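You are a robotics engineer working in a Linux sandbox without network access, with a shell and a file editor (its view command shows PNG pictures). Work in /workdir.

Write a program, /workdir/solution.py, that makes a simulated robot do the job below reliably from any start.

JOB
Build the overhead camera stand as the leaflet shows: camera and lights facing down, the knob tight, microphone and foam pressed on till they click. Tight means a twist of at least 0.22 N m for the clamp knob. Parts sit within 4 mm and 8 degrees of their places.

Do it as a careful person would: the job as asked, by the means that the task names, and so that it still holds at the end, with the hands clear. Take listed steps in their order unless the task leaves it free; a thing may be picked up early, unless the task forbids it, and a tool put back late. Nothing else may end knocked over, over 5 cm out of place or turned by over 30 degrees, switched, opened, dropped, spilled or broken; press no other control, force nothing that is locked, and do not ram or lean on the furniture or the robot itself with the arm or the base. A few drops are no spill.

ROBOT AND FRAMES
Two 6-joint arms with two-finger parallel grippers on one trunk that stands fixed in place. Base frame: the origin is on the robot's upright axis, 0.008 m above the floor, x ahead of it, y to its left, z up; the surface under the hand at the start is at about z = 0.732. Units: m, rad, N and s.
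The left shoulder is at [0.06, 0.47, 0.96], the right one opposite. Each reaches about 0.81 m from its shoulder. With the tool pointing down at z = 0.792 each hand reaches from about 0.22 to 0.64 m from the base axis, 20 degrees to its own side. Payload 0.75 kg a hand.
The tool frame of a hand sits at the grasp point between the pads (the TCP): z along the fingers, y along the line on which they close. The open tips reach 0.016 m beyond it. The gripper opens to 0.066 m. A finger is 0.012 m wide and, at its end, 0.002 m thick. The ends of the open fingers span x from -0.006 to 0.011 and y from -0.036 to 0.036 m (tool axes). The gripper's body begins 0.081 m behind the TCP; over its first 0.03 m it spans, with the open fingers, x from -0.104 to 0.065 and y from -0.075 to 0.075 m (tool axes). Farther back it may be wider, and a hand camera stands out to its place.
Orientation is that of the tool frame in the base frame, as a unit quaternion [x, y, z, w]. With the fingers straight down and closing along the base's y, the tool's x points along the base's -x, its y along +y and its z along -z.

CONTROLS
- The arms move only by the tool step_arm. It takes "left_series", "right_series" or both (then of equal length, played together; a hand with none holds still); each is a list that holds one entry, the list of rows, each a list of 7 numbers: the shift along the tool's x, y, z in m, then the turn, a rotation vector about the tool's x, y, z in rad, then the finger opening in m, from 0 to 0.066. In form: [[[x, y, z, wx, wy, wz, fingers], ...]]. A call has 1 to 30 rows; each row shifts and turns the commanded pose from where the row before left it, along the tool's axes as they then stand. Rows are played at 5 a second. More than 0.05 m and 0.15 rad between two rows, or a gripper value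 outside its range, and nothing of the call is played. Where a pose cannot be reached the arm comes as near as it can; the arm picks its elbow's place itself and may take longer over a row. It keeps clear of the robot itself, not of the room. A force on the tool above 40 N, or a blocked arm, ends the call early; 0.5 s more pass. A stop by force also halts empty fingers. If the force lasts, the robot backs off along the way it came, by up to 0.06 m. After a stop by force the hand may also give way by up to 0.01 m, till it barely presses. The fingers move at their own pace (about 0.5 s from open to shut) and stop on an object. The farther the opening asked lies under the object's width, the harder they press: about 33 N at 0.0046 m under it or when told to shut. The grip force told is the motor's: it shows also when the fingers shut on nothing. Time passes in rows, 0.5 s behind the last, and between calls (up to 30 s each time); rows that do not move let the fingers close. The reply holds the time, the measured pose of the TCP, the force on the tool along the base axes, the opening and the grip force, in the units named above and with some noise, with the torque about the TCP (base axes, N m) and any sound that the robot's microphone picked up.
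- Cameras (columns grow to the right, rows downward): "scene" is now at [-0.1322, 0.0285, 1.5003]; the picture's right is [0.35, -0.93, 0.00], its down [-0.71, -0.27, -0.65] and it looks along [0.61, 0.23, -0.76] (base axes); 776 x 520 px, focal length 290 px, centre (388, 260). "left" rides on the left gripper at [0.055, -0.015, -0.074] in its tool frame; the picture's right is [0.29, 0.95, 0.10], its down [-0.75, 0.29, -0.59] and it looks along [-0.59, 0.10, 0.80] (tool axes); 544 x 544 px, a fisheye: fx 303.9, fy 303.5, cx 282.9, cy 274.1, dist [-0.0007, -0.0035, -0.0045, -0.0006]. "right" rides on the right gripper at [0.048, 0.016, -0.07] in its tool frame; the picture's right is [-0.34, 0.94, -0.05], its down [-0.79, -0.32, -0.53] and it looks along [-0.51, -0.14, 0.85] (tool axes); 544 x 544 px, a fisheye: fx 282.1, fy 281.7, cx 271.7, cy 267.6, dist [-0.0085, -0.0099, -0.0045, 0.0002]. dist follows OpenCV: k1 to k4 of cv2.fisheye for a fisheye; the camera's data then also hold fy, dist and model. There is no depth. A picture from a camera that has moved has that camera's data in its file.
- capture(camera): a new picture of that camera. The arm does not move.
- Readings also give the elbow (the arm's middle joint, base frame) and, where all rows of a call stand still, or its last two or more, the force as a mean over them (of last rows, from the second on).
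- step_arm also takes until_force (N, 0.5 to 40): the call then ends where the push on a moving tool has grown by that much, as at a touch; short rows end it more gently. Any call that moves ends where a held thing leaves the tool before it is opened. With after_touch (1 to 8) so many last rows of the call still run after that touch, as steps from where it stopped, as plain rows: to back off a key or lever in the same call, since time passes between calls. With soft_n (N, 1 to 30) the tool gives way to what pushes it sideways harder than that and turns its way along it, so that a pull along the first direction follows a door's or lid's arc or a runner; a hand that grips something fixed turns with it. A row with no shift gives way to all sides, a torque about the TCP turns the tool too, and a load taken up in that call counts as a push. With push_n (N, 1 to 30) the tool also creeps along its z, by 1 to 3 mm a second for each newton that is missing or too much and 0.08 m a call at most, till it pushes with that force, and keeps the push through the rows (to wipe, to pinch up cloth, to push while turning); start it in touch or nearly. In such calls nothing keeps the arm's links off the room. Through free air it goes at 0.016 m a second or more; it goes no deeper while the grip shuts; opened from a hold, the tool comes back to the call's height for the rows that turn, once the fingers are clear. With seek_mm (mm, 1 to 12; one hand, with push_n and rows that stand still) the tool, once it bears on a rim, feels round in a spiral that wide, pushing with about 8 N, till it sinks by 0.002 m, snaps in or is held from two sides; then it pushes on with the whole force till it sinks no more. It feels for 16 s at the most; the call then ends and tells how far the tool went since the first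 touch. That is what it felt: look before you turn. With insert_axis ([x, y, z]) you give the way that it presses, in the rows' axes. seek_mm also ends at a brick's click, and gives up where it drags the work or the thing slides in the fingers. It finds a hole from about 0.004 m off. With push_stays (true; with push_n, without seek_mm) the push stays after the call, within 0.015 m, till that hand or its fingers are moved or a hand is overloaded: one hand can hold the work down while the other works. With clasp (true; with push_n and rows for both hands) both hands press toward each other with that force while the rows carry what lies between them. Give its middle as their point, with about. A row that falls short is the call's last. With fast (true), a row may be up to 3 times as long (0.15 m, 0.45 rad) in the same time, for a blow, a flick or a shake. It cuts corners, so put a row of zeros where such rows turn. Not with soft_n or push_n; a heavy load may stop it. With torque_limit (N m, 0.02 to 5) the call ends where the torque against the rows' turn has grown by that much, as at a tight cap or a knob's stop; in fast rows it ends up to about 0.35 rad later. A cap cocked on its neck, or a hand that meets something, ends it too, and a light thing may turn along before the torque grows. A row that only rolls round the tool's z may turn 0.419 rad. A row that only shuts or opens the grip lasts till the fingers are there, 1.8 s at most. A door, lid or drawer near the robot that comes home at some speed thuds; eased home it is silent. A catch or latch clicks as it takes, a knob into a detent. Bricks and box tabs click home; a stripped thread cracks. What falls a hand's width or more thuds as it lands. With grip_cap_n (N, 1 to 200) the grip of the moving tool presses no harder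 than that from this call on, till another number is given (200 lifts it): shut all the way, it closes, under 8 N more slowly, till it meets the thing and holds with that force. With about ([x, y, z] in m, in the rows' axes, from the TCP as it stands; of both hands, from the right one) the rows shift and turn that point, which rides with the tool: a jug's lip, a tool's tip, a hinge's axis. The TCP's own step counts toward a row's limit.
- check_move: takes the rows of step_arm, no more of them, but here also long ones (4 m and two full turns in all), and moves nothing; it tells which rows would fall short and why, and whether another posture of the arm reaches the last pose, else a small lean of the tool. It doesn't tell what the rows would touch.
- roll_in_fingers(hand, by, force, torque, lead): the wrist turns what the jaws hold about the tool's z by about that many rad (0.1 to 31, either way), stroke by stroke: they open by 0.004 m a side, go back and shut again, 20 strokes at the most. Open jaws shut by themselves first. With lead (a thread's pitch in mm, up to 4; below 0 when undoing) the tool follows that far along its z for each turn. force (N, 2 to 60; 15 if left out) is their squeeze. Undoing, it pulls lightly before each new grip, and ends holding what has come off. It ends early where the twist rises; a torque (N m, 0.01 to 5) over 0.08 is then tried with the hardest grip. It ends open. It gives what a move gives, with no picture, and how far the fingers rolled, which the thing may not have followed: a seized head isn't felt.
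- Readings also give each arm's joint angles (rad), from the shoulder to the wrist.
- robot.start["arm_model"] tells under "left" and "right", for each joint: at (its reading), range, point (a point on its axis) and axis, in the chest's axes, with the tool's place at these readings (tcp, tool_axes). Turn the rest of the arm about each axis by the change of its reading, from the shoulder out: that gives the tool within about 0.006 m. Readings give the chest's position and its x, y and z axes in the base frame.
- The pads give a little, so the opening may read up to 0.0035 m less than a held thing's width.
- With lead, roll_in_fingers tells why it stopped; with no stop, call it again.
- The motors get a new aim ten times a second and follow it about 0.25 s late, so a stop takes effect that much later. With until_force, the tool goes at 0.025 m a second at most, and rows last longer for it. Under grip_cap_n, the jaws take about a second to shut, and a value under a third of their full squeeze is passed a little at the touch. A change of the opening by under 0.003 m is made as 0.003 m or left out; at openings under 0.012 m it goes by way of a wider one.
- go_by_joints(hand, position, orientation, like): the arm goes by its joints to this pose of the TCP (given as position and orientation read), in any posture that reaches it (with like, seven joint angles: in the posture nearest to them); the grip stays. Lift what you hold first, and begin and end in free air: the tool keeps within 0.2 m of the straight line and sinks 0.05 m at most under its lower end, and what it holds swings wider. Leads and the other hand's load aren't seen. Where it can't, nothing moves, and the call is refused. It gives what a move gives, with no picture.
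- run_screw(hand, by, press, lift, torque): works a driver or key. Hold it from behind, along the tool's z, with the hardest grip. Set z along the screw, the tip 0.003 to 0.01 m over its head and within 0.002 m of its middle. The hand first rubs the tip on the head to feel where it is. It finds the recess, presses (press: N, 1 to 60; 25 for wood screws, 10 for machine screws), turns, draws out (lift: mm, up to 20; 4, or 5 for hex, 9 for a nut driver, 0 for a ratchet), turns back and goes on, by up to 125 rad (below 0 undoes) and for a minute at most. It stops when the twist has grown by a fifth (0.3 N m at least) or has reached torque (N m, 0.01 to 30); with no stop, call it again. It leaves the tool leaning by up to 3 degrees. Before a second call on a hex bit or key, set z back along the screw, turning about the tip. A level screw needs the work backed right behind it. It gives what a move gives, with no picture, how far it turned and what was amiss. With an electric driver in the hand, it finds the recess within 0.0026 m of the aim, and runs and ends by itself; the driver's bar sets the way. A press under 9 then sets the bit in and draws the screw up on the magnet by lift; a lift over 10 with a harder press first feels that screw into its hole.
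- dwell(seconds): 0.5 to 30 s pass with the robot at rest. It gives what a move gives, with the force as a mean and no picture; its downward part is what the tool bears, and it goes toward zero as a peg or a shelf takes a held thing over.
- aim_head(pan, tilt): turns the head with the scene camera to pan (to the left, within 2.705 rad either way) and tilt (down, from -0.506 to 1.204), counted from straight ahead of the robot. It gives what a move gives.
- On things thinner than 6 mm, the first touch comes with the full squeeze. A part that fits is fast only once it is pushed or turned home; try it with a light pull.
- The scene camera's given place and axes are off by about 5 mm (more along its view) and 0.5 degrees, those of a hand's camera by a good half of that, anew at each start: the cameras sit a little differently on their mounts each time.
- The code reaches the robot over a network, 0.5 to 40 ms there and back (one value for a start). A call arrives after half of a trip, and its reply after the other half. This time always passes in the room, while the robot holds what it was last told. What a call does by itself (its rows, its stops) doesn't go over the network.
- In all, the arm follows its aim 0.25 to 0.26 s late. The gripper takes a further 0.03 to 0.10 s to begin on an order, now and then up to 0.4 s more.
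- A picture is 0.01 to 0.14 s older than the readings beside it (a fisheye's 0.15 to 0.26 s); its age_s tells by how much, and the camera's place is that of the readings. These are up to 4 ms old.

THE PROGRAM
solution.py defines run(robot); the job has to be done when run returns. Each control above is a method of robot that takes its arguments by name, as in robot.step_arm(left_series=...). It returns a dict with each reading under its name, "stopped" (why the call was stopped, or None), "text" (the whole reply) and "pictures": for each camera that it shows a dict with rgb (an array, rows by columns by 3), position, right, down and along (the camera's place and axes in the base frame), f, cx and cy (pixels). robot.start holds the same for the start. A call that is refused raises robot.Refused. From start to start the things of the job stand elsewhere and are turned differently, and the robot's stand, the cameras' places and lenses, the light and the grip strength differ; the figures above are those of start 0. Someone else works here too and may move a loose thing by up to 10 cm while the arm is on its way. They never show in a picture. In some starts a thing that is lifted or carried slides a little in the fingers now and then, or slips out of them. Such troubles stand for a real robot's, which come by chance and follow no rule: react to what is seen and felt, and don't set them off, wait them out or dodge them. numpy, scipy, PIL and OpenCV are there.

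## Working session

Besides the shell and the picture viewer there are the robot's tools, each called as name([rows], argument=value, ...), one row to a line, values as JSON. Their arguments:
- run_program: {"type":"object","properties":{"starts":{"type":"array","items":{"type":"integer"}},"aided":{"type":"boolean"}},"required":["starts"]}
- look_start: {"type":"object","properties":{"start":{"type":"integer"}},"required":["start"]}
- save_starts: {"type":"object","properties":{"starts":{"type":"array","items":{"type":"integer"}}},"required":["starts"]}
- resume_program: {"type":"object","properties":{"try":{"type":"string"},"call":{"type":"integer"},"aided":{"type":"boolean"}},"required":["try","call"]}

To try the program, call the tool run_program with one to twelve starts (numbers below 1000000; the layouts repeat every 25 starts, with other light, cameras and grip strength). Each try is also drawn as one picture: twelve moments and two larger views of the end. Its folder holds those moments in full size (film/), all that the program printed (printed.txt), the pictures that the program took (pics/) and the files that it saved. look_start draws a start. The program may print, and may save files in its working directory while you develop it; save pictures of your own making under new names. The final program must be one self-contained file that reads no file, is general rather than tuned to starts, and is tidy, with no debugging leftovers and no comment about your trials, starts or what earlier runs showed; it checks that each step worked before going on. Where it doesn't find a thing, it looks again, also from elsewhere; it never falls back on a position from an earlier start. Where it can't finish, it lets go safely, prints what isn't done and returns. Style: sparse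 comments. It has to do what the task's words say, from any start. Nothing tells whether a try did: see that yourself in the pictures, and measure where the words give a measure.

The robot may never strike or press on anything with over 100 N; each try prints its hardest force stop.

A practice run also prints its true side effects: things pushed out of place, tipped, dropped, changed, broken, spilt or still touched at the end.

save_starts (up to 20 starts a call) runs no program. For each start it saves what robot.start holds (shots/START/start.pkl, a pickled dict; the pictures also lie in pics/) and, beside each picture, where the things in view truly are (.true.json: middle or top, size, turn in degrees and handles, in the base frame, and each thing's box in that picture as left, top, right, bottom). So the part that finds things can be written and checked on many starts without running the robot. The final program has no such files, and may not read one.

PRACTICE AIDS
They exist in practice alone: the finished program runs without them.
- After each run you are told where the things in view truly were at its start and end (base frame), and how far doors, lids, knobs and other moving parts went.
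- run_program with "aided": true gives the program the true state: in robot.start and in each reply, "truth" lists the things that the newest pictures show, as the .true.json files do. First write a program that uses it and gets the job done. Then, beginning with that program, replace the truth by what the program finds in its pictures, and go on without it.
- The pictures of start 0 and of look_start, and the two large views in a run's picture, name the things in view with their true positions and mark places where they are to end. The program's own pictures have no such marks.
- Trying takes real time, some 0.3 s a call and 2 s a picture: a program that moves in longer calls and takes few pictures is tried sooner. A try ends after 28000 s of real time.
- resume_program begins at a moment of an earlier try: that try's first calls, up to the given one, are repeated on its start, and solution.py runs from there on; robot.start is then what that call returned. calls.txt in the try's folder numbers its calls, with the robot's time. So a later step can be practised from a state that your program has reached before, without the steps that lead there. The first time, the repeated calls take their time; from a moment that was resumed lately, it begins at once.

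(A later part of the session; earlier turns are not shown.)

```bash
cd /workdir && cat src/i_find.py
```

```text
# ---------------------------------------------------------------- finding things

CELL, ABOVE_TABLE = 0.003, 0.018
CHART = np.stack(np.meshgrid(np.arange(0.17, 0.9, CELL), np.arange(-0.72, 0.72, CELL), 0), -1)[:, :, 0]


def chart_of(world, view, floors=()):
    """The view's colours as seen from above, without the known things; the last layer is what isn't bare table."""
    P = apply(inv(view.pose), CHART.reshape(-1, 3) + (world.table_height + ABOVE_TABLE) * Z).reshape(CHART.shape)
    uv = view.project(P)
    seen = view.inside(uv) & (P[..., 2] > 0)
    chart = np.dstack([view.sample(uv, tint.copy(), cv2.INTER_LINEAR) * seen for tint in np.moveaxis(view.tints, 2, 0)[:-1]])
    world.obscure(view, None)
    view.blockers += placed(floors, inv(view.pose))
    covered = np.zeros(seen.shape, np.uint8)
    covered[::2, ::2] = cv2.dilate(chart.max(2), np.ones((3, 3)))[::2, ::2] > 0.15
    covered[covered > 0] = np.concatenate([hidden(view.blockers, np.zeros(3), some, 1.5 * MM)
                                           for some in np.array_split(P[covered > 0], 30)])
    chart *= 1 - cv2.dilate(covered, np.ones((3, 3)))[..., None]
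    return np.dstack([chart, chart.sum(2).clip(0, 1) + 0.6 * ~seen]).astype(np.float32)


def hints(world, chart, thing, most=3):
    """Places where the chart has a patch of the thing's colours and size, the likeliest first."""
    shape, R = thing.shape, thing.rests[0]
    layers = [chart[..., colour].copy() for colour in thing.kind.colours]
    half = int(shape.radius / CELL) + 5
    best = np.zeros(chart.shape[:2], np.float32)
    for S in spins(24 if shape.radius > 0.05 else 3):
        figure = np.zeros((2 * half + 1,) * 2, np.float32)
        for piece in shape.corners:
            outline = ((piece - shape.middle) @ (S[:2, :3] @ R).T / CELL + half).round().astype(np.int32)
            cv2.fillConvexPoly(figure, cv2.convexHull(outline), 1)
        rim = cv2.dilate(figure, np.ones((11, 11))) - cv2.dilate(figure, np.ones((5, 5)))
        shares = np.array([cv2.filter2D(layer, -1, figure / figure.sum()) for layer in layers])
        around = cv2.filter2D(0.7 * sum(layers) + 0.8 * chart[..., -1], -1, rim / rim.sum())
        best = np.maximum(best, np.minimum(shares.sum(0), 0.2 + 4 * shares.min(0)) - around)
    found = []
    while len(found) < most and best.max() > 0.12:
        row, column = divmod(best.argmax(), best.shape[1])
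        found.append((best.max(), CHART[row, column] + (world.table_height + ABOVE_TABLE) * Z))
        cv2.circle(best, (int(column), int(row)), half - 3, 0, -1)
    return found


def lying(thing, point):
    """The ways in which a thing may lie around a point."""
    count = 60 if thing.shape.radius > 0.05 else 24
    for R in thing.rests:
        alike = (thing.kind.sides or count) if abs(R[2, 2]) > 0.999 else 1
        yield from thing.around(point, spins(count)[:count // alike, :3, :3] @ R)


def search(world, view, thing, seeds, reach, doubt=doubt_of(6 * MM, 0.2)):
    """The best match near any of the seed poses, which may be off to the side by reach. The first wins a near tie."""
    world.obscure(view, thing)
    shape, seeds, up = thing.shape, inv(view.pose) @ np.array(list(seeds)), view.pose[2, :3]
    pixel = norm(apply(seeds[0], shape.middle)) / view.focal[0]
    blur = 2 if shape.radius > 45 * pixel and reach > 0.01 and view.lens is not None else 1
    A = adjoint(pose(p=shape.middle))

    def slide(M):
        match = view.slide(shape, M, int(min(reach / pixel, 100)), blur)
        before, after = apply(M, shape.middle), apply(match.M, shape.middle)
        if unit(after) @ up < -0.45:
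            match.M = moved(match.M, after * (before @ up / (after @ up) - 1))
        return match

    def refine(starts):
        matches = [view.fit(shape, M, M, A @ doubt @ A.T, reaches) for M in starts for reaches in ((4, 3, 2), (9, 6, 3, 2))]
        for match in matches:
            match.score *= min(1, 1.8 * match.count / (1 + len(shape.seen_from(inv(match.M)[:3, 3]))))
        return max(matches, key=lambda match: match.merit * (1.06 if match in matches[:2] else 1))

    slid = sorted(map(slide, seeds), key=lambda match: -match.score)
    by_face = {tuple((up @ match.M[:3, :3]).round()): match for match in slid[::-1] if match.score > 0.5 * slid[0].score}
    best = refine([seeds[0]] + [match.M for match in dict.fromkeys([*slid[:5], *by_face.values()])])
    if 0.25 < best.score < 0.7 and doubt[3, 3] > 0.01:
        middle = apply(best.M, shape.middle)
        best = refine([best.M] + [turned(best.M, rot(0.4 * axis), middle) for axis in spins(6)[:, :3, 0]])
    return best


LEVEL = doubt_of([0.015, 0.015, 0.02], [0.002, 0.002, 0.1])
FLAT = doubt_of([2 * MM, 2 * MM, 0.2 * MM], [3e-4, 3e-4, 0.005])
PLAIN_FIRST = ("yoke", "boom", "battery", "weight", "foam", "camera", "post", "first light", "second light",
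               "microphone", "spacer", "knob", "washer")


class Scout:
    """Moves the cameras about, finds the things and keeps track of them."""

    def __init__(self, robot):
        self.robot, self.arms = robot, [Arm(robot, "left", 1), Arm(robot, "right", -1)]
        self.things = {name: Thing(name, kind) for name, kind in KIT.items()}
        self.board, self.leaflet, self.base = (self.things[name] for name in ("board", "leaflet", "base"))
        self.parts = [self.things[name] for name in PLAIN_FIRST]
        self.world = World(robot, self.arms, list(self.things.values()))
        self.board_places = self.board_votes = None

    def other(self, arm):
        return self.arms[arm is self.arms[0]]

    def go(self, arm, q, spread=True):
        space = Space(self.world, arm)
        arm.travel(Route(space, q).stops[1:], 0.8 if arm.held else 1)
        if spread and not arm.held and arm.opening < WIDEST and space.around_hand(arm.pose, WIDEST) > 4 * MM:
            arm.set_fingers(WIDEST)

    def park(self, *arms):
        for arm in arms:
            if abs(arm.q - arm.home).max() > 0.1:
                self.go(arm, arm.home)

    def position(self, arm, point, distance, **how):
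        """Brings a hand's camera to where it sees a point."""
        q = next(Space(self.world, arm).lookouts(point, distance, **how), None)
        if q is None:
            raise Trouble(f"the {arm.name} hand can't look there")
        self.go(arm, q)

    def look(self, point, distance, arms=None, **how):
        """A picture of a point by the nearest hand that can see it."""
        for arm in arms or sorted(self.arms, key=lambda arm: (bool(arm.held), -arm.side * point[1])):
            with contextlib.suppress(Trouble):
                if not self.other(arm).held:
                    self.park(self.other(arm))
                self.position(arm, point, distance, **how)
                return self.world.capture(arm)
        raise Trouble("no hand can look there")

    def track(self, view, thing, seeds=()):
        """Refines a thing's pose, or finds it near one of the seed poses. Returns None if too little of it shows."""
        if thing.squashed:
            return None
        match = self.world.match(view, thing)
        good = match.count >= 10 and match.score > 0.42 and match.surprise < 60
        log_match(self.world, view, thing, match, "track", good)
        if len(seeds) and not (good and match.score > 0.64):
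            rival = search(self.world, view, thing, [*seeds, *thing.lookalikes], 0.015)
            better = rival.merit > 1.17 * match.merit and rival.score * rival.count > match.score * match.count
            log_match(self.world, view, thing, rival, "rival", rival.score > 0.52 and (better or not good))
            if rival.score > 0.52 and (better or not good):
                self.adopt(view, thing, rival, thing.parent)
                return True
        if good:
            self.world.absorb(view, thing, match)
        return bool(good) if good or match.count > 0.6 * len(thing.shape.seen_from(inv(match.M)[:3, 3])) else None

    def adopt(self, view, thing, match, parent=None, doubt=doubt_of(0.01, 0.2)):
        match.M[:3, 3] *= self.world.scale / self.world.drawn_scale
        self.world.put(thing, view.pose @ match.M, doubt, parent)
        self.world.absorb(view, thing, match)

    def recognise(self, view, thing, point, reach, seeds=(), least=0.55):
        """Tries to find the thing lying near a point."""
        world, doubt = self.world, LEVEL if thing is self.base else doubt_of(6 * MM, 0.2)
        match = search(world, view, thing, [*seeds, *lying(thing, point)], reach, doubt)
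        T = view.pose @ match.M
        foot = apply(T, thing.shape.points)[:, 2].min() - world.table_height
        rivals = [other for other in self.parts if other.known and other is not thing
                  and norm(other.middle - apply(T, thing.shape.middle)) < 0.016]
        good = match.score > least and (thing is self.base or -0.012 < foot < 0.04 and all(
            other.parent is None and other.kind.draw is not thing.kind.draw and other.score < match.score for other in rivals))
        log_match(self.world, view, thing, match, "recognise foot %.0f" % (foot / MM), good)
        if good:
            thing.score = match.score
            self.adopt(view, thing, match, doubt=doubt)
            for other in rivals if thing is not self.base else ():
                world.forget(other)
        return good

    def disputed(self, view, thing):
        """Whether a fresh search in this view has the thing lying another way."""
        rival = search(self.world, view, thing, [thing.pose, *lying(thing, thing.middle)], 0.012)
        log_match(self.world, view, thing, rival, "dispute %.2f" % norm(gap(thing.pose, thing.nearest(view.pose @ rival.M))[3:]), True)
        return rival.score > 0.47 and norm(gap(thing.pose, thing.nearest(view.pose @ rival.M))[3:]) > 0.4

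    def scan(self, view, leave_out=None):
        """Takes in what a view shows, and returns leads to the missing things: strength, place and thing."""
        world, eye, leads = self.world, view.pose[:3, 3], []
        if view.camera in self.arms:
            self.survey(view)
            for thing in [self.base, *self.parts]:
                loose = thing.known and thing.parent is None and thing is not leave_out
                if loose and norm(thing.middle - eye) < 0.27 + 1.5 * thing.shape.radius:
                    world.loosen(thing, doubt_of([0.5 * MM, 0.5 * MM, 0.1 * MM], [3e-4, 3e-4, 0.003]))
                    if self.track(view, thing) is False and thing.kind.seat:
                        world.forget(thing)
        missing = [thing for thing in self.parts if thing.local is None]
        chart = chart_of(world, view, self.base.solids) if missing else None
        for thing in missing:
            for strength, point in hints(world, chart, thing):
                strength *= self.credit(eye, point)
                if strength > 0.3 and not thing.known and norm(point - eye) < 0.3 + 2 * thing.shape.radius:
                    self.recognise(view, thing, point, 0.02, least=0.5 if thing.shape.radius > 0.05 else 0.55)
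                leads.append((strength, point, thing))
        return leads

    def credit(self, eye, point):
        """How likely a patch of colour is a missing part rather than the leaflet or the room."""
        on_leaflet = hidden(self.leaflet.solids, eye, point[None], 0.025)[0]
        return (0.4 if on_leaflet else 1) * (0.4 if depth_in(self.board.solids, point[None])[0] < -0.09 else 1)

    def find(self, wanted):
        """Follows up the head's and the hands' leads, and combs the table, till the wanted things are known."""
        if all(thing.known for thing in wanted):
            return True
        self.park(*self.arms)
        leads = self.scan(self.world.capture(self.world.head))
        leads += [(0.7, point, thing) for thing in wanted for point in thing.trail[-2:]]
        for strength, floor, xs, ys in ((0.42, self.board, (-0.27, 0, 0.27), (0.02,)),
                                        (0.34, self.base, (-0.05, 0.05), (-0.11, -0.04)),
                                        (0.3, self.board, (-0.4, -0.14, 0.14, 0.4), (-0.13, 0.16))):
            leads += [(strength, apply(floor.pose, (x, y, 0.02 if floor is self.base else 0.01)), None) for x in xs for y in ys]
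        visited = [self.base.middle + Z]
        while len(visited) < 36 and (missing := [thing for thing in wanted if not thing.known]):
            leads = [(strength, point, thing) for strength, point, thing in leads if thing in [None, *missing]
                     and strength > 0.1 and norm(point - visited, axis=1).min() > 0.04]
            if not leads:
                break
            points = np.array([lead[1] for lead in leads])
            taken = [s for thing in self.parts if thing.known for s in thing.solids] + self.world.room
            worth = np.where(depth_in(taken, points - 4 * MM * Z) > -6 * MM, 0.2, 1) * [lead[0] for lead in leads]
            visited.append(points[np.argmax(worth - 0.3 * norm((points - visited[-1])[:, :2], axis=1))])
            log("lead", visited[-1], [(round(float(l[0]), 2), l[2] and l[2].name) for l in leads if (l[1] == visited[-1]).all()])
            try:
                view = self.look(visited[-1], 0.23, elevation=65 * DEG)
            except Trouble:
                continue
            leads += self.scan(view)
            for thing in missing if len(missing) < 3 else ():
                if not thing.known:
                    self.recognise(view, thing, visited[-1], 0.06, least=0.62)
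        return all(thing.known for thing in wanted)

    def calibrate(self, arm):
        """Learns the errors of an arm and its camera from the fingers and from three views of the base."""
        world, base = self.world, self.base
        world.sight_fingers(world.capture(arm))
        outward, good = heading(base.middle - arm.shoulder[:3, 3]), 0
        for distance, elevation, side in 2 * ((0.28, 55, 0), (0.2, 40, 0.6), (0.22, 70, -0.8), (0.3, 45, -0.4)):
            view = self.look(base.middle, distance, [arm], elevation=elevation * DEG, bearing=outward + side)
            good += self.track(view, base) or self.recognise(view, base, base.middle, 0.11, [base.pose])
            if good == 3:
                return view.balance(view.spots(base.shape, inv(view.pose) @ base.pose)[0])
        raise Trouble(f"the {arm.name} camera doesn't show the base")

    def prepare(self):
        world, base = self.world, self.base
        for arm in self.arms:
            arm.resync()
            arm.travel([arm.home])
        for pan, tilt in ((0, 0.9), (0.2, 0.8), (-0.2, 1.0)):
            view = world.aim_head(pan, tilt)
            view.balance(view.project(apply(inv(view.pose), [(0.1, y, 0.74) for y in np.linspace(-0.3, 0.3, 25)])))
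            if any(self.recognise(view, base, point + 0.025 * Z, 0.03, least=0.48)
                   for _, point in hints(world, chart_of(world, view), base, 5)):
                break
        else:
            raise Trouble("can't find the base")
        world.put(base, base.pose, LEVEL)
        for arm in self.arms:
            world.table_height = base.pose[2, 3] - 8 * MM
            self.calibrate(arm)
        self.track(view, base)
        view.balance(view.spots(base.shape, inv(view.pose) @ base.pose)[0])
        self.furnish(view)
        self.find_wall(view)
        log("prepared: scale", world.scale, "table", world.table_height, [a.offsets * 1000 for a in self.arms], [a.white for a in self.arms])
        self.park(*self.arms)

    def furnish(self, view):
        """Finds the leaflet and the board in the head's picture."""
        world, eye, (x, y, _) = self.world, view.pose[:3, 3], self.base.middle
        world.table_height = z = self.base.pose[2, 3] - 8 * MM * world.scale
        seeds = [moved(turn(2, yaw * DEG), [0.7, 0, z + up]) for yaw in range(-114, -65, 8) for up in (-0.03, 0, 0.03)]
        T = view.pose @ search(world, view, self.leaflet, seeds, 0.3, doubt_of(0.04, [0.003, 0.003, 0.1])).M
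        self.leaflet.size = np.clip((z - eye[2]) / (T[2, 3] - eye[2]), 0.85, 1.15)
        world.redraw()
        world.put(self.leaflet, moved(T, (self.leaflet.size - 1) * (T[:3, 3] - eye)), LEVEL)
        seeds = [moved(turn(2, yaw * DEG), [x + 0.05, y, self.base.pose[2, 3]]) for yaw in np.arange(-108, -71, 1.5)]
        self.board.local = view.pose @ search(world, view, self.board, seeds, 0.13, 16 * FLAT).M
        grid = np.array(np.meshgrid(np.arange(-18, 19, 3), np.arange(-75, 76, 3), np.linspace(-2, 2, 7))).reshape(3, -1).T
        self.board_places = self.board.pose @ moved(turn(2, grid[:, 2] * DEG), grid * [MM, MM, 0])
        self.board_votes = 30.0 * (abs(grid[:, 1]) < 10) - norm(grid, axis=1) / 10
        log_view(view, [self.board, self.leaflet, self.base], "furnish")

    def find_wall(self, view):
        """Takes the line where the wood ends, left of the board, for the foot of a wall."""
        xs = np.arange(-0.46, -0.72, -0.004)
        strip = np.stack(np.meshgrid(xs, np.linspace(-0.12, 0.2, 30), -0.008), -1)[:, :, 0]
        rgb = np.log(view.sample(view.project(apply(inv(view.pose) @ self.board.pose, strip))).clip(1))
        warmth = np.median(rgb[..., 0] - rgb[..., 2], 0)
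        end = xs[(warmth[:-4] - warmth[4:]).argmax()]
        end = min(end, apply(inv(self.board.pose), np.array([0.35, 0.55, 0.75]))[0])
        self.world.room = [DECK, *placed([slab((-2, end), (-2, 2), (-1, 2))], self.board.pose)]
        log("wall", end, xs[(warmth[:-4] - warmth[4:]).argmax()], apply(self.board.pose, np.array([end, 0, 0])))

    def survey(self, view):
        """Adds a hand's view to the votes on where the faint board and its ribs lie."""
        world, board = self.world, self.board
        self.board_places[:, 2, 3] = self.base.pose[2, 3]
        self.board_votes += view.sweep(board.shape, self.board_places)
        M = inv(view.pose) @ self.board_places[self.board_votes.argmax()]
        world.obscure(view, board)
        board.local = view.pose @ view.fit(board.shape, M, M, FLAT, (4, 3, 2)).M
        world.table_height = self.base.pose[2, 3] - 8 * MM * world.scale
        log("    board", board.pose[:3, 3], heading(board.pose[:3, 0]) / DEG)
```

```bash
cd /workdir && sed -n 1,290p src/j_build.py
```

```text
# ---------------------------------------------------------------- handling parts

class Handler(Scout):
    """Plans the grasps for a part, picks it up, keeps an eye on it and puts it down."""

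    def carrier(self, thing):
        return self.things[thing.kind.seat[0]]

    def seat(self, thing):
        return self.carrier(thing).pose @ pose(p=np.array(thing.kind.seat[1:]) * self.world.scale * MM)

    def misfit(self, thing):
        """How far a part is beside its seat, above it and turned against it."""
        seat, T = self.seat(thing), thing.pose
        D = inv(seat) @ T @ inv(thing.nearest(seat)) @ seat
        return norm(D[:2, 3]), D[2, 3], norm(rotvec(D[:3, :3])) if thing.kind.keyed else angle(D[:3, 2], Z)

    def engaged(self, thing):
        """How far the part has to rise to be clear of its seat."""
        aside, above, _ = self.misfit(thing)
        return max(0, thing.kind.heights[0] * self.world.scale - above) if aside < 0.015 and above > -0.01 else 0

    def goals(self, thing):
        rise, _, drop = thing.kind.heights * self.world.scale
        return [Place(thing, self.seat(thing) @ S, rise, drop) for S in spins(24)[:4 if thing.kind.sides == 6 else 1]]

    def stops(self, thing, rests):
        """Free places on the base and the board where a part can be put down and gripped anew."""
        space, places = Space(self.world, self.arms[0], [thing], alone=True), []
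        on_base = np.array([(x, y, 12) for x in (-60, 0, 60) for y in (-75, -120)]) * self.world.scale * MM
        on_board = [(x, y, 0) for x in np.arange(-0.3, 0.31, 0.02) for y in np.linspace(-0.115, 0.115, 11)]
        spots = np.vstack([apply(self.base.pose, on_base), apply(self.board.pose, on_board)])
        spots = spots[space.clearance(spots[:, None] + 0.025 * Z, 0) > 0.022]
        costs = (4 * norm(spots[:, :2] - [0.38, 0], axis=1) - 12 * space.clearance(spots[:, None] + 0.06 * Z, 0)
                 - 8 * space.clearance(spots[:, None] + 0.15 * Z, 0) + 1.5)
        corners = load_balls(thing, np.eye(4))[:, :3]
        for R in rests:
            count = 1 if abs(R[2, 2]) > 0.99 and not thing.kind.sides else 9
            for T in thing.around(np.zeros(3), spins(count)[:, :3, :3] @ R):
                T = moved(T, spots - apply(T, thing.shape.points)[:, 2].min() * Z)
                outline = apply(T, corners[::1 + len(corners) // 60])
                outline[..., 2] = spots[:, 2:] + 0.012
                open_costs = np.where(space.clearance(outline, 0) > 0.0105, costs, np.inf)
                for _ in range(4 if count > 1 else 16):
                    i = open_costs.argmin()
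                    if np.isfinite(open_costs[i]):
                        places.append(Place(thing, T[i], cost=costs[i]))
                    open_costs[norm(spots - spots[i], axis=1) < (0.12 if count > 1 else 0.055)] = np.inf
        return places

    def plan(self, thing):
        """The stances that bring a part from where it is to its seat, if there are any."""
        def uprightness(R):
            return (R @ thing.twins[:, :3, :3])[:, 2, 2].max()

        rests, stops = sorted(thing.rests, key=lambda R: -round(uprightness(R), 1)), []
        rests = rests[:1] + [R for R in rests[1:] if uprightness(R) > -0.5 and uprightness(thing.pose[:3, :3]) < 0.8]
        for rough, enough in ((False, 14), (False, 30), (True, np.inf)):
            planner = Planner(self.world, thing, self.goals(thing), stops, self.engaged(thing), rough)
            if planner.solve() < enough:
                break
            stops = stops or self.stops(thing, rests)
        log("plan", thing.name, [(s.arm.name, s.T[:3, 3], "lean %.0f" % (angle((s.T @ s.grasp.T)[:3, 2], -Z) / DEG), "w %.0f" % (s.grasp.width / MM), round(float(s.cost), 1)) for s in planner.stances])
        return planner.stances

    def examine(self, thing):
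        """Makes sure from close by how a loose part lies, and looks for it again if it is gone."""
        distance = 0.14 + 0.7 * thing.shape.radius
        for count, (elevation, side) in enumerate(((65, 0.7), (45, -0.7), (75, -0.7), (50, 0.7))):
            if not self.find([thing]):
                break
            view = self.look(thing.middle, distance, elevation=elevation * DEG)
            self.scan(view, thing)
            if self.recognise(view, thing, thing.middle, 0.025, [thing.pose], 0.47):
                bearing = heading(thing.middle - view.pose[:3, 3]) + side
                view = self.look(thing.middle, distance, elevation=(110 - elevation) * DEG, bearing=bearing)
                self.scan(view, thing)
                if self.track(view, thing) is not False and (count == 3 or not self.disputed(view, thing)):
                    return True
            self.world.forget(thing)
            self.scan(view)
        return False

    def approach(self, stance, T):
        self.park(self.other(stance.arm))
        self.go(stance.arm, stance.arm.joints(T, stance.q), spread=False)

    def grip(self, thing, stance):
        world, arm, grasp = self.world, stance.arm, stance.grasp

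        def aim(back):
            return thing.pose @ thing.twins[stance.twin] @ grasp.T @ pose(p=-back * Z)

        thing.tried.append(grasp.T)
        thing.clicked = False
        arm.set_fingers(stance.opening)
        self.approach(stance, aim(2.2 * stance.hover))
        seen = []
        for back in (stance.hover, 0):
            world.loosen(thing, doubt_of(1.5 * MM, 0.015))
            seen.append(self.track(world.capture(arm), thing))
            if seen[-1] is False and not any(seen):
                raise Trouble(f"the {thing.name} isn't where it was")
            arm.glide(aim(back))
        if arm.force[2] > 9:
            raise Trouble(f"the fingers met something at the {thing.name}")
        arm.settle(aim(0), PINCH, 0.7 * MM, MM, 0.015, 4)
        log_arm(arm, "at part", arm.error(aim(0), PINCH) * 1000)
        arm.set_fingers(0)
        log_arm(arm, "closed", grasp.width * 1000)
        if not (0.3 if thing.kind.soft or not grasp.firm else 0.78) * grasp.width < arm.width < grasp.width + 3 * MM:
            raise Trouble(f"the fingers didn't close well on the {thing.name}")
        thing.trail.append(np.r_[thing.middle[:2], world.table_height + 0.02])
        world.put(thing, thing.pose, doubt_of(1.5 * MM, 0.03), arm)
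        arm.grasp = grasp

    def lift(self, thing, height):
        arm, engaged = thing.parent, self.engaged(thing)
        arm.glide(moved(arm.pose, (engaged + height) * (self.seat(thing)[:3, 2] if engaged else Z)), free=not engaged)
        self.check_hold(thing)

    def check_hold(self, thing):
        """Sights a part in the fingers, where it may have slid or turned, and returns the view."""
        world, arm = self.world, thing.parent
        if arm.width < 2 * MM:
            raise Trouble(f"the {thing.name} slipped out")
        view = world.capture(arm)
        world.loosen(thing, doubt_of(0.6 * MM, 0.015), apply(inv(thing.local), PINCH))
        swings = np.r_[0, np.linspace(-1.6, 1.6, 16)]
        self.track(view, thing, [turned(thing.pose, rot(a * arm.pose[:3, 1]), arm.pinch) for a in swings])
        closing = thing.local[1, :3]
        square = unit(closing.round() if thing.kind.keyed else closing * [1, 1, 0])
        if arm.grasp.firm and angle(square, closing) < 0.2:
            information = np.pad(np.eye(3) - np.outer(closing, closing), (3, 0)) / 0.02 ** 2
            world.pin(thing, np.r_[0, 0, 0, np.cross(square, closing)], information)
        return view

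    def lower(self, thing, aim, goal, stride, force=5):
        """Lowers a held part step by step to the goal, or till it bears on something, and returns its height."""
        arm, wanted = thing.parent, np.inf
        while (height := -arm.error(aim(0), thing.local[:3, 3])[2]) > goal and not thing.clicked:
            if height > wanted and (arm.force[2] > force or height - wanted > (1.5 + force) * MM):
                break
            wanted = wanted - 2.5 * MM if height > wanted + 3 * MM else min(wanted - 2 * MM, max(height - stride, goal - MM))
            arm.glide(aim(wanted), 0.03, free=False)
            log_arm(arm, "h %.1f" % (wanted / MM), arm.error(aim(wanted), thing.local[:3, 3]) * 1000)
        return height

    def release(self, thing, stance, T, parent=None):
        arm = stance.arm
        arm.relax()
        self.world.put(thing, T, doubt_of(1.5 * MM, 0.025), parent)
        arm.set_fingers(stance.opening)
        arm.glide(arm.pose @ pose(p=-2.2 * stance.hover * Z))

    def set_down(self, thing, stance):
        def aim(height):
            return moved(stance.T, height * Z) @ inv(thing.local)

        self.approach(stance, aim(stance.hover))
        self.scan(self.check_hold(thing))
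        self.keep_to(stance, aim(stance.hover))
        self.lower(thing, aim, -1.5 * MM, 8 * MM, 3.5)
        self.release(thing, stance, thing.pose)

    def keep_to(self, stance, T):
        """Goes to an aim that was corrected by sight, unless it has changed too much for the plan to hold."""
        error = stance.arm.error(T, PINCH)
        if norm(error[:3]) > 0.03 or norm(error[3:]) > 0.15:
            raise Trouble(f"the {stance.arm.held.name} or its place has shifted")
        stance.arm.glide(T)

    def put_aside(self, thing):
        """Puts a held part down wherever it can be done."""
        thing.parent.grasp.firm = True
        for rests in (thing.rests, [(DOWN @ thing.local)[:3, :3]]):
            planner = Planner(self.world, thing, self.stops(thing, rests))
            if planner.solve() < np.inf:
                return self.set_down(thing, planner.stances[0])
        raise Trouble(f"there is no room to put the {thing.name} down")

    def recover(self):
        """Brings the hands into free air after a mishap, and finds out what they still hold."""
        for arm in self.arms:
            thing, arm.intent = arm.held, []
            with contextlib.suppress(Trouble):
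                arm.resync()
                if thing:
                    aside, above, _ = self.misfit(thing)
                    rise, mouth, _ = thing.kind.heights
                    if aside < 0.015 and -0.01 < above < (mouth - 4 * MM if arm.width > 2 * MM else rise + 0.02):
                        self.world.put(thing, thing.pose, doubt_of(2 * MM, 0.03), self.carrier(thing))
                    elif arm.width <= 2 * MM:
                        self.world.forget(thing)
                if not arm.held and not arm.opening:
                    arm.set_fingers(arm.width + 0.01)
                cramped = Space(self.world, arm).around_arm(arm.q) < 8 * MM
                if arm.held:
                    self.lift(thing, 0.012 * cramped)
                elif cramped:
                    arm.glide(arm.pose @ pose(p=-0.025 * Z))


# ---------------------------------------------------------------- building

LOOSE = ["battery", "weight", "camera", "first light", "second light"]
STEPS = [["post"], ["yoke"], ["spacer"], ["boom"], ["washer"], ["knob"], LOOSE, ["microphone"], ["foam"]]
PROBES = np.vstack([np.zeros((3, 3)), 0.7 * spins(6)[[0, 2, 4, 1, 3, 5], :3, 0], 1.4 * spins(12)[1::2, :3, 0]]) * MM
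THREAD = 1.25 * MM / (2 * np.pi)
TIGHT = 0.4


class Insertion:
    """Sights a held part over its seat with both hands' cameras, feels it in, lets go and checks it."""

    def __init__(self, builder, thing, stance):
        self.builder, self.world, self.thing, self.stance, self.arm = builder, builder.world, thing, stance, stance.arm
        self.rise, self.mouth, self.drop = thing.kind.heights * self.world.scale
        self.spin, self.aside, self.cameras = inv(builder.seat(thing)) @ stance.place.T, np.zeros(3), [self.arm]
        self.world.put(thing, thing.pose @ inv(thing.twins[stance.twin]), doubt_of(MM, 0.02), self.arm)

    def aim(self, height):
        return self.builder.seat(self.thing) @ pose(p=self.aside + height * Z) @ self.spin @ inv(self.thing.local)

    def lower(self, goal, stride, force):
        return self.builder.lower(self.thing, self.aim, goal, stride, force)

    def watch(self):
        """Brings the other hand's camera to see the seat from a new side."""
        arm, other, last = self.arm, self.builder.other(self.arm), self.cameras[-1]
        point = apply(self.builder.seat(self.thing), self.mouth * Z)
        arm.intent = [arm.joints(T, arm.q) for T in (self.aim(self.rise / 2), self.aim(0), self.aim(0) @ pose(p=-0.045 * Z))]
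        with contextlib.suppress(Trouble):
            self.builder.position(other, point, 0.13, elevation=25 * DEG, across=unit(point - last.eye(last.q)[:3, 3]))
            self.cameras = [arm, other]
        arm.intent = []

    def sight(self, needed=True):
        builder, thing = self.builder, self.thing
        builder.unsettle()
        seen = builder.sight_stand(builder.check_hold(thing))
        for view in map(self.world.capture, self.cameras[1:]):
            seen += builder.sight_stand(view)
            builder.track(view, thing)
        if True not in seen and (needed or False in seen):
            builder.find_stand()
            raise Trouble("the stand isn't where it was")

    def sunk_below(self, height):
        self.builder.sight_stand(self.builder.check_hold(self.thing))
        aside, above, askew = self.builder.misfit(self.thing)
        log("   entered %.1f %.1f %.1f" % (aside / MM, above / MM, askew / DEG))
        return above < height and aside < 3 * MM and askew < 5 * DEG

    def enter(self, level):
        """Probes round the aim till the part sinks past a level at which it may catch."""
        thing, arm, rim = self.thing, self.arm, level
        stiff = thing.kind.clicks or thing is self.builder.knob
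        for count, self.aside in enumerate(PROBES):
            self.builder.keep_to(self.stance, self.aim(rim + 4 * MM))
            if count % 3 == 2:
                self.watch()
            self.sight()
            self.builder.keep_to(self.stance, self.aim(rim + 2.5 * MM))
            arm.settle(self.aim(rim + 2 * MM), thing.local[:3, 3], (0.35 if level == self.mouth else 1) * MM, 1.5 * MM, 0.01)
            log_arm(arm, "over %.1f" % (rim / MM), self.aside * 1000, arm.error(self.aim(rim + 2 * MM), thing.local[:3, 3]) * 1000)
            height = self.lower(rim - 2.7 * MM, 4 * MM, 8 if stiff else 5)
            if thing.clicked or height < rim - 1.9 * MM and self.sunk_below(rim - 1.7 * MM):
                if level > self.mouth:
                    return
                self.lower(self.drop + 2 * MM, 12 * MM, 7)
                self.lower(self.drop - 0.7 * MM, 3 * MM, 3.5)
                if stiff or self.sunk_below(max(0.6 * level, level - 0.01)):
                    return
            rim = np.clip(height, rim, level + 1.5 * MM)
            arm.glide(moved(arm.pose, 6 * MM * Z), free=False)
        raise Trouble(f"the {thing.name} doesn't go in")

    def carry_out(self):
        builder, thing, stance = self.builder, self.thing, self.stance
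        builder.approach(stance, self.aim(self.rise + stance.hover))
        self.sight(needed=False)
        for height in (stance.hover, 8 * MM):
            builder.keep_to(stance, self.aim(self.rise + height))
        self.watch()
        for level in sorted({self.rise, self.mouth}, reverse=True):
            self.enter(level)
        if thing.kind.clicks:
```

```bash
cd /workdir && sed -n 290,540p src/j_build.py; cat dev/main.py
```

```text
        if thing.kind.clicks:
            builder.press(thing)
        rest = builder.misfit(thing)[1] if thing is builder.knob else 0
        builder.release(thing, stance, builder.seat(thing) @ self.spin @ pose(p=rest * Z), builder.carrier(thing))
        builder.inspect(thing, self.cameras)


class Builder(Handler):
    def __init__(self, robot):
        super().__init__(robot)
        self.knob, self.done = self.things["knob"], []

    def stand(self):
        return [thing for thing in self.world.things if thing.known and thing.rides_on(self.base)]

    def unsettle(self):
        """Allows for what a touch may have done to the stand."""
        self.world.loosen(self.base, doubt_of([MM, MM, 0], [0, 0, 0.008]))
        for thing in self.stand()[1:]:
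            self.world.loosen(thing, doubt_of(0.15 * MM, [0.003, 0.003, 0.012]), np.zeros(3))
            change = gap(thing.pose, thing.nearest(self.seat(thing)))
            if thing.name in self.done and norm(change[:3]) < 3 * MM:
                self.world.pin(thing, change, doubt_of(1 / (0.6 * MM), 0))

    def sight_stand(self, view, leave_out=None):
        return [self.track(view, thing) for thing in self.stand() if thing is not leave_out]

    def find_stand(self):
        for distance in (0.26, 0.36):
            view = self.look(self.base.middle, distance, elevation=45 * DEG)
            if self.recognise(view, self.base, self.base.middle, 0.11, [self.base.pose], 0.5):
                return

    def seated(self, thing):
        aside, above, askew = self.misfit(thing)
        log("  misfit", thing.name, "%.1f %.1f %.1f" % (aside / MM, above / MM, askew / DEG))
        return aside < 3 * MM and -4 * MM < above < (11.5 if thing is self.knob else 2.4) * MM and askew < 6 * DEG

    def placed(self, thing):
        return thing in self.stand() and self.seated(thing)

    def inspect(self, thing, cameras=()):
        """Looks at a part from two sides, and tells whether it sits in its place."""
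        def views():
            yield from map(self.world.capture, cameras)
            for arm, elevation in zip(self.arms * 2, (35, 35, 65, 65)):
                with contextlib.suppress(Trouble):
                    yield self.look(thing.middle, 0.14 + 0.5 * thing.shape.radius, [arm], elevation=elevation * DEG)

        heights, seen = np.arange(0, thing.kind.heights[0] + 0.01, 0.012), []
        for view in views():
            self.unsettle()
            self.sight_stand(view, thing)
            seen.append(self.track(view, thing, [thing.pose, *moved(self.seat(thing), heights[:, None] * Z)]))
            if seen.count(True) > 1 and self.seated(thing):
                return True
        if True not in seen and (False in seen or thing.name not in self.done):
            self.world.forget(thing)
        return self.placed(thing)

    def locate(self, thing):
        """Looks for a part on the table, and then at its seat."""
        if self.examine(thing):
            return
        self.world.put(thing, self.seat(thing), doubt_of(2 * MM, 0.03), self.carrier(thing))
        self.inspect(thing)

    def press(self, thing):
        """Presses a held part home, harder and harder till it clicks."""
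        arm = thing.parent
        for force in range(6, 40, 4):
            if not thing.clicked and arm.force[2] < 31:
                arm.push(thing.middle, -force * self.seat(thing)[:3, 2])
                log_arm(arm, "press %d" % force, np.array(self.misfit(thing)) * 1000)
                aside, above, _ = self.misfit(thing)
                if not thing.clicked and (aside > 6 * MM or above < -3 * MM):
                    raise Trouble(f"the {thing.name} gives way without a click")

    def advance(self, thing):
        """Takes a part one move nearer to its seat."""
        if thing.parent not in self.arms:
            stances, unpressed = self.plan(thing), self.placed(thing)
            if not stances:
                raise Trouble("no grasp brings it to its place")
            self.grip(thing, stances[0])
            if unpressed:
                self.press(thing)
                self.release(thing, stances[0], thing.pose, self.carrier(thing))
                return self.inspect(thing)
            self.lift(thing, stances[0].hover)
            log("   in hand vs plan", gap(inv(thing.twins[stances[0].twin] @ stances[0].grasp.T), thing.local) * 1000)
        stances = self.plan(thing)
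        if not stances:
            self.put_aside(thing)
        elif len(stances) > 1:
            self.set_down(thing, stances[0])
        else:
            Insertion(self, thing, stances[0]).carry_out()

    def mount(self, thing):
        """Brings a part to its seat, and starts over from wherever a mishap leaves it."""
        reason, patience, retries = "it didn't stay in its place", 14, 0
        while not (self.placed(thing) and thing.clicked >= thing.kind.clicks):
            if patience <= 0:
                raise Trouble(f"the {thing.name} isn't mounted: {reason}")
            patience -= 1
            log_checkpoint(self, thing.name)
            retries = retries + 1 if thing.parent in self.arms else 0
            try:
                if retries == 2:
                    self.put_aside(thing)
                if not (thing.known and thing.parent):
                    self.locate(thing)
                if thing.known:
                    self.advance(thing)
                else:
                    reason, patience = "it can't be found", patience - 6
            except Trouble as trouble:
                reason = str(trouble)
                log("TROUBLE", reason)
                thing.tried += 2 * thing.tried[-1:]
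                self.recover()
                if thing in self.stand():
                    self.inspect(thing)

    def plan_strokes(self):
        """The arm, grasp and headings with which the knob turns the farthest in one go."""
        best, centre = (0, None), pose(p=self.knob.pose[:3, 3])
        for arm, lean in itertools.product(self.arms, np.arange(-60, 61, 10) * DEG):
            grasp = pose(p=14 * MM * self.world.scale * Z) @ turn(1, lean) @ DOWN @ pose(p=-PINCH)
            yaws = np.arange(6.3, -6.3, -0.1)
            tools = centre @ turn(2, yaws) @ grasp
            q = arm.postures(moved(tools, 0.012 * Z))[:, 0]
            good = (strain(q) < 4) & (Space(self.world, arm, [self.knob], alone=True).around_hand(tools, WIDEST) > 3 * MM)
            good[1:] &= abs(np.diff(q, axis=0)).max(1) < 0.25
            for run in np.split(np.arange(len(yaws)), np.flatnonzero(~good)):
                if len(run) > 5 and (worth := len(run) / (1 + 0.4 * strain(q[run[1:]]).mean() + abs(lean))) > best[0]:
                    best = worth, (arm, grasp, yaws[run[1:]], q[run[1:]])
        if not best[0]:
            raise Trouble("no hand can turn the knob")
        log("strokes", best[1][0].name, angle(best[1][1][:3, 2], -Z) / DEG, len(best[1][2]))
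        return best[1]

    def stroke(self, arm, grasp, yaws, twists):
        """Grips the knob, turns it through the headings and tells whether it has come tight."""
        world, knob, post = self.world, self.knob, self.carrier(self.knob)

        def aim(yaw, height=0.0):
            return pose(swing(Z, post.pose[:3, 2]), knob.pose[:3, 3] + height * Z) @ turn(2, yaw) @ grasp

        view = world.capture(arm)
        self.unsettle()
        self.sight_stand(view, knob)
        if not self.track(view, knob, knob.pose @ spins(24)[:4]) or not self.seated(knob):
            raise Trouble("the knob isn't where it was")
        arm.glide(aim(yaws[0]))
        arm.settle(aim(yaws[0]), PINCH, 0.7 * MM, 1.5 * MM, 0.015, 3)
        arm.set_fingers(0)
        log_arm(arm, "knob", arm.error(aim(yaws[0]), PINCH) * 1000)
        if not 0.024 < arm.width < 0.037:
            raise Trouble("the fingers didn't close well on the knob")
        at, rises = 0, [0]
        while at < len(yaws) - 1 and not (tight := rises[-1] > TIGHT or min(rises[-5:]) > 0.7 * TIGHT):
            at = min(at + (1 if rises[-1] > 0.15 else 4), len(yaws) - 1)
            arm.glide(aim(yaws[at], (yaws[at] - yaws[0]) * THREAD - 2 * MM), 0.06, free=False)
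            twists.append((arm.torque + np.cross(arm.pose[:3, 3] - knob.middle, arm.force))[2])
            rises.append(twists[-1] - np.median(twists))
        log("   twists", np.median(twists), (np.array(rises) * 100).astype(int).tolist(), "F", arm.force * 1.0)
        arm.relax()
        arm.set_fingers(WIDEST)
        swept = yaws[at] - yaws[0]
        world.put(knob, knob.pose @ moved(turn(2, swept), swept * THREAD * Z), doubt_of(0.6 * MM, [0.01, 0.01, 0.1]), post)
        arm.glide(aim(yaws[at], 0.012))
        if not tight:
            arm.travel(arm.postures(aim(yaws[at::-1], 0.012))[::-1][::5][::-1, 0])
        return tight

    def tighten(self):
        reason, twists = "it keeps turning", [0.07] * 5
        for _ in range(4):
            log_checkpoint(self, "tighten")
            try:
                arm, grasp, yaws, q = self.plan_strokes()
                self.park(self.other(arm))
                arm.set_fingers(WIDEST)
                self.go(arm, q[0])
                for _ in range(int(62 / np.ptp(yaws)) + 1):
                    if self.stroke(arm, grasp, yaws, twists):
                        if self.inspect(self.knob, [arm]) and self.misfit(self.knob)[1] < 3 * MM:
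                            return
                        raise Trouble("it sticks before it is down")
            except Trouble as trouble:
                reason = str(trouble)
                log("TROUBLE", reason)
                self.recover()
                if not (self.knob.known and self.inspect(self.knob)):
                    self.mount(self.knob)
        raise Trouble(f"the knob isn't tight: {reason}")

    def review(self):
        """Looks over the parts that merely lie in their seats, and marks those as undone that have left them."""
        self.park(*self.arms)
        for arm in self.arms:
            with contextlib.suppress(Trouble):
                self.position(arm, self.things["yoke"].middle, 0.22, elevation=35 * DEG)
        for thing in map(self.things.get, LOOSE):
            self.inspect(thing, self.arms)
            if not thing.known or (np.abs(self.misfit(thing)) > [5 * MM, 4 * MM, 8 * DEG]).any():
                self.done.remove(thing.name)

    def build(self):
        """Takes the leaflet's steps in their order."""
        sought = self.parts
        for steps in (STEPS[:-2], STEPS):
            for _ in range(3):
                pending = [self.things[name] for step in steps for name in step if name not in self.done]
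                for thing in pending:
                    self.find(sought)
                    sought = [part for part in sought if part.known]
                    self.mount(thing)
                    if thing is self.knob:
                        self.tighten()
                    self.done.append(thing.name)
                if pending:
                    self.review()
            if len(self.done) < sum(map(len, steps)):
                raise Trouble("parts keep leaving their seats")

    def withdraw(self):
        for arm in self.arms * 2:
            try:
                if arm.held:
                    self.put_aside(arm.held)
                self.park(arm)
            except Trouble:
                self.recover()


def run(robot):
    builder = Builder(robot)
    try:
        builder.prepare()
        builder.build()
    except Trouble as trouble:
        print(f"Stopped: {trouble}.")
    builder.withdraw()
    left = [name for step in STEPS for name in step if name not in builder.done]
    print("Not done: " + ", ".join(left) + "." if left else "The stand is built.")
_run = run
def run(robot):
    r = Recorder(robot)
    if robot.start['time_s'] > 1:
        import json
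        b = restore(json.load(open('/workdir/tmp/resume.json'))['ck'], r)
        b.prepare = lambda: None
        class Again:
            def __new__(c, robot): globals()['Builder'] = type(b); return b
        _ck = log_checkpoint
        def prepare(): del b.prepare
        b.prepare = prepare; globals()['Builder'] = Again
    _run(r); log('===== END t %.0f cpu %.0f' % (_clock[1], time.process_time()))
```

```bash
cd /workdir && cat dev/ck.py dev/ed.py dev/dbg.py; cat dev/r57.sh; cat dev/p25.sh; ls runs | tail -30; df -h . | tail -1
```

```text
exec(open('/workdir/dev/data.py').read())
sys.path.insert(0,'/workdir/dev');import replay
def ck(run,n):
    n=max(int(os.path.basename(f)[:-4]) for f in glob.glob('/workdir/runs/%s/ck/*.pkl'%run) if int(os.path.basename(f)[:-4])<=n)
    class U(pickle.Unpickler):
        def persistent_load(s,i): return None if i=='robot' else KIT[i[1:]] if i[0]=='K' else globals()[i[1:]]
    b=U(open('/workdir/runs/%s/ck/%d.pkl'%(run,n),'rb')).load();b.world.redraw();return b
@functools.lru_cache(4)
def rec(run): return replay.load('/workdir/runs/'+run)
def pic(b,run,n):
    R=rec(run);n=next(i for i in range(n,len(R)) if R[i][0]=='capture');c=R[n][1]['camera'];k=sum(isinstance(r,dict) and c in r['pictures'] for _,_,r in R[:n])
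    f=sorted(glob.glob('/workdir/runs/%s/pics/*_%s.png'%(run,c)),key=lambda f:int(os.path.basename(f).split('_')[0]))[k];p=dict(R[n][2]['pictures'][c],rgb=cv2.imread(f)[...,::-1].copy())
    for a in b.arms:
        a.read(next(r for _,_,r in R[n::-1] if isinstance(r,dict) and a.name+'_joint angles' in r))
    class F:
        def capture(camera): return {'pictures':{c:p}}
        def dwell(seconds): return b.arms[0].reply
    b.world.robot=F;v=b.world.capture(b.world.head if c=='scene' else b.arms[c=='right']);v.rgb=p['rgb'];return v
def overlay(b,v,things,size=500):
    im=cv2.resize((255*(v.rgb/255.)**.75).astype('u1'),None,fx=2,fy=2,interpolation=cv2.INTER_CUBIC)
    for t in things:
        if t.known:
            for u in v.edges(t.shape,b.world.expect(v,t)[0])[1]: cv2.circle(im,(int(u[0]*32+8),int(u[1]*32+8)),20,(0,255,0),-1,cv2.LINE_AA,4)
    return im
_ck=ck
def ck(run,n):
    b=_ck(run,n);b.world.rest=None
    for a in b.arms: a.signs=np.array([-a.side,1,1,-a.side,1,-a.side])
    return b
def mview(o):
    class C: q=None;white=o['white']
    rgb=cv2.imread(o['meta']['file'])[...,::-1].copy();v=View(dict(o['meta'],rgb=rgb),C);v.rgb=rgb;v.blockers=np.split(o['blockers'].astype(float),np.cumsum(o['sizes'])[:-1]);return v
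def crop(v,uvs,size=370,pad=14):
    al=uvs[0];c=(al.min(0)+al.max(0))/2;r=np.ptp(al,axis=0).max()/2+pad;z=size/2/r
    im=cv2.warpAffine((255*(v.rgb/255.)**.7).astype('u1'),np.array([[z,0,size/2-z*c[0]],[0,z,size/2-z*c[1]]]),(size,size),flags=cv2.INTER_CUBIC)
    for uv,col in zip(uvs,((255,0,255),(0,255,255))):
        for u in (uv-c)*z+size/2: cv2.circle(im,(int(u[0]*16),int(u[1]*16)),12,col,-1,cv2.LINE_AA,4)
    return im
def shape_of(name,scale,draw=None):
    m=Shape(scale,KIT[name].pitch);(draw or KIT[name].draw)(m);return m.finish()
def dumps(): return [dict(o,run=os.path.basename(f)[2:-4]) for f in sorted(glob.glob('/workdir/tmp/m_*.pkl')) for o in pickle.load(open(f,'rb'))]
def ed(f,*pairs):
    p='/workdir/'+(f if '/' in f else 'src/'+f);s=open(p).read()
    for a,b in zip(pairs[::2],pairs[1::2]):
        assert s.count(a)==1,(f,s.count(a),a)
        s=s.replace(a,b)
    open(p,'w').write(s)
def between(f,a,b,new):
    p='/workdir/'+(f if '/' in f else 'src/'+f);s=open(p).read();assert s.count(a)==1,(f,s.count(a),a)
    i=s.index(a);j=s.index(b,i+1) if b else len(s)
    open(p,'w').write(s[:i]+new+s[j:])


# ---- development only
import pickle, time, os, sys
cv2.setNumThreads(1)
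np.set_printoptions(suppress=True, linewidth=200, precision=3)
_n = [0]; _lf = []; _clock = [0, 0]
def _draw(v, items, size=400, crop=True):
    im = (255 * (v.image[..., ::-1].clip(0, 255) / 255.) ** .7).astype('u1')
    al = np.vstack(list(items) + [np.zeros((0, 2))])
    if crop and len(al): c = (al.min(0) + al.max(0)) / 2; r = (al.max(0) - al.min(0)).max() / 2 + 35
    else: c = np.array(im.shape[1::-1]) / 2; r = c.max()
    z = size / 2 / r
    im = cv2.warpAffine(im, np.array([[z, 0, size / 2 - z * c[0]], [0, z, size / 2 - z * c[1]]]), (size, size), flags=cv2.INTER_CUBIC)
    for u in (al - c) * z + size / 2: cv2.circle(im, (int(u[0] * 16), int(u[1] * 16)), 8, (0, 255, 0), -1, cv2.LINE_AA, 4)
    return im
def _save(v, items, tag, **k):
    os.makedirs('dbg', exist_ok=True); _n[0] += 1
    im = _draw(v, items, **k); cv2.putText(im, '%d %s' % (_n[0], tag), (4, 16), 0, .55, (0, 255, 255), 1, cv2.LINE_AA)
    cv2.imwrite('dbg/%04d.jpg' % _n[0], im); return _n[0]
def _f(x):
    if isinstance(x, np.ndarray): return '[' + ' '.join(('%.3f' if abs(x).max() < 1.3 and len(x) < 4 else '%.1f') % y for y in x.ravel()) + ']'
    if isinstance(x, (list, tuple)): return '(' + ' '.join(map(_f, x)) + ')'
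    return '%.4g' % x if isinstance(x, (float, np.floating)) else str(x)
def log(*a):
    if not _lf: _lf.append(open('log.txt', 'w'))
    print(_clock[0], *map(_f, a), file=_lf[0], flush=True)
def log_match(w, v, th, m, tag, good):
    if m.count < 6: return
    n = _save(v, [v.edges(th.shape, m.M)[1]], '%s %s %.2f' % (v.camera.name[0], th.name, m.score))
    log('    see', n, v.camera.name[0], th.name, tag, 'ok' if good else 'BAD', '%.2f n%d s%.0f' % (m.score, m.count, m.surprise),
        gap(inv(v.pose) @ th.pose @ pose(p=th.shape.middle), m.M @ pose(p=th.shape.middle)) * 1000 if th.known else '')
def log_view(v, things, tag):
    v.blockers = []; log('    view', _save(v, [v.edges(t.shape, inv(v.pose) @ t.pose)[1] for t in things], tag, size=700), tag)
def log_arm(a, tag, *rest):
    log('  ', a.name[0], tag, *rest, 'F', a.force * 1.0, 'w %.1f' % (a.width * 1000), a.reply.get('heard', ''))
class Recorder:
    def __init__(s, robot):
        s._r = robot; s.start = robot.start; s.Refused = robot.Refused; s._f = open('rec.pkl', 'wb'); s._put('start', {}, robot.start)
    def _put(s, name, k, r):
        if isinstance(r, dict): r = dict(r, pictures={c: {a: b for a, b in p.items() if a != 'rgb'} for c, p in r.get('pictures', {}).items()})
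        pickle.dump((name, k, r), s._f); s._f.flush()
    def __getattr__(s, name):
        def call(**k):
            _clock[0] += 1
            if _clock[0] > 2700: log('CAP'); raise SystemError('call cap')
            try: r = getattr(s._r, name)(**k)
            except s.Refused as e: s._put(name, k, str(e)); log('REFUSED', name, e); raise
            s._put(name, k, r); _clock[1] = r.get('time_s', _clock[1])
            if r.get('heard') or r.get('stopped'): log('EVENT', r.get('heard'), r.get('stopped'))
            for a in ('left', 'right'):
                if norm(r.get(a + '_wrist_force', 0)) > 18: log('FORCE', a, r[a + '_wrist_force'])
            return r
        return call
class _P(pickle.Pickler):
    def persistent_id(s, o):
        if isinstance(o, Recorder): return 'robot'
        if isinstance(o, Kind): return 'K' + [n for n in KIT if KIT[n] is o][0]
        if isinstance(o, type) and globals().get(o.__name__) is o and o.__module__ == Kind.__module__: return 'C' + o.__name__
def log_checkpoint(b, tag):
    os.makedirs('ck', exist_ok=True); _P(open('ck/%d.pkl' % _clock[0], 'wb')).dump(b)
    log('=====', tag, 't %.0f cpu %.0f' % (_clock[1], time.process_time()))
def restore(path, robot):
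    class U(pickle.Unpickler):
        def persistent_load(s, i): return robot if i == 'robot' else KIT[i[1:]] if i[0] == 'K' else globals()[i[1:]]
    b = U(open(path, 'rb')).load(); b.world.redraw(); b.world.rest = None
    for a in b.arms: a.signs = np.array([-a.side, 1, 1, -a.side, 1, -a.side])
    for t in b.parts: t.__dict__.pop('rests', None)
    _clock[0] = int(os.path.basename(path)[:-4]); return b
cd /workdir; (TAG=0 python3 dev/an57.py $1 > tmp/p0.txt 2>&1 & TAG=1 python3 dev/an57.py $2 > tmp/p1.txt 2>&1; wait; tail -qn${N:-1} tmp/p0.txt tmp/p1.txt)
python3 -c "
import pickle,cv2,numpy as np
I=sum((pickle.load(open('tmp/im_%d.pkl'%k,'rb')) for k in (0,1)),[])[:16]
while len(I)%4:I.append(I[0]*0)
cv2.imwrite('tmp/a.png',np.vstack([np.hstack(I[i:i+4]) for i in range(0,len(I),4)]))"
cd /workdir;(python3 dev/plan25.py "range(0,25,2)" "$@" > tmp/p0.txt 2>&1 &  python3 dev/plan25.py "range(1,25,2)" "$@" > tmp/p1.txt 2>&1; wait); sort -n tmp/p0.txt tmp/p1.txt
026_start60
027_start60
028_start60
029_start60
030_start60
031_start77
031_start78
031_start79
031_start82
031_start86
031_start89
031_start90
031_start91
031_start92
031_start93
031_start98
031_start99
032_start100
032_start101
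032_start105
032_start106
032_start108
032_start109
032_start110
032_start113
032_start119
032_start120
032_start121
032_start122
replay
/dev/vda        252G   13G   69G  16% /
```

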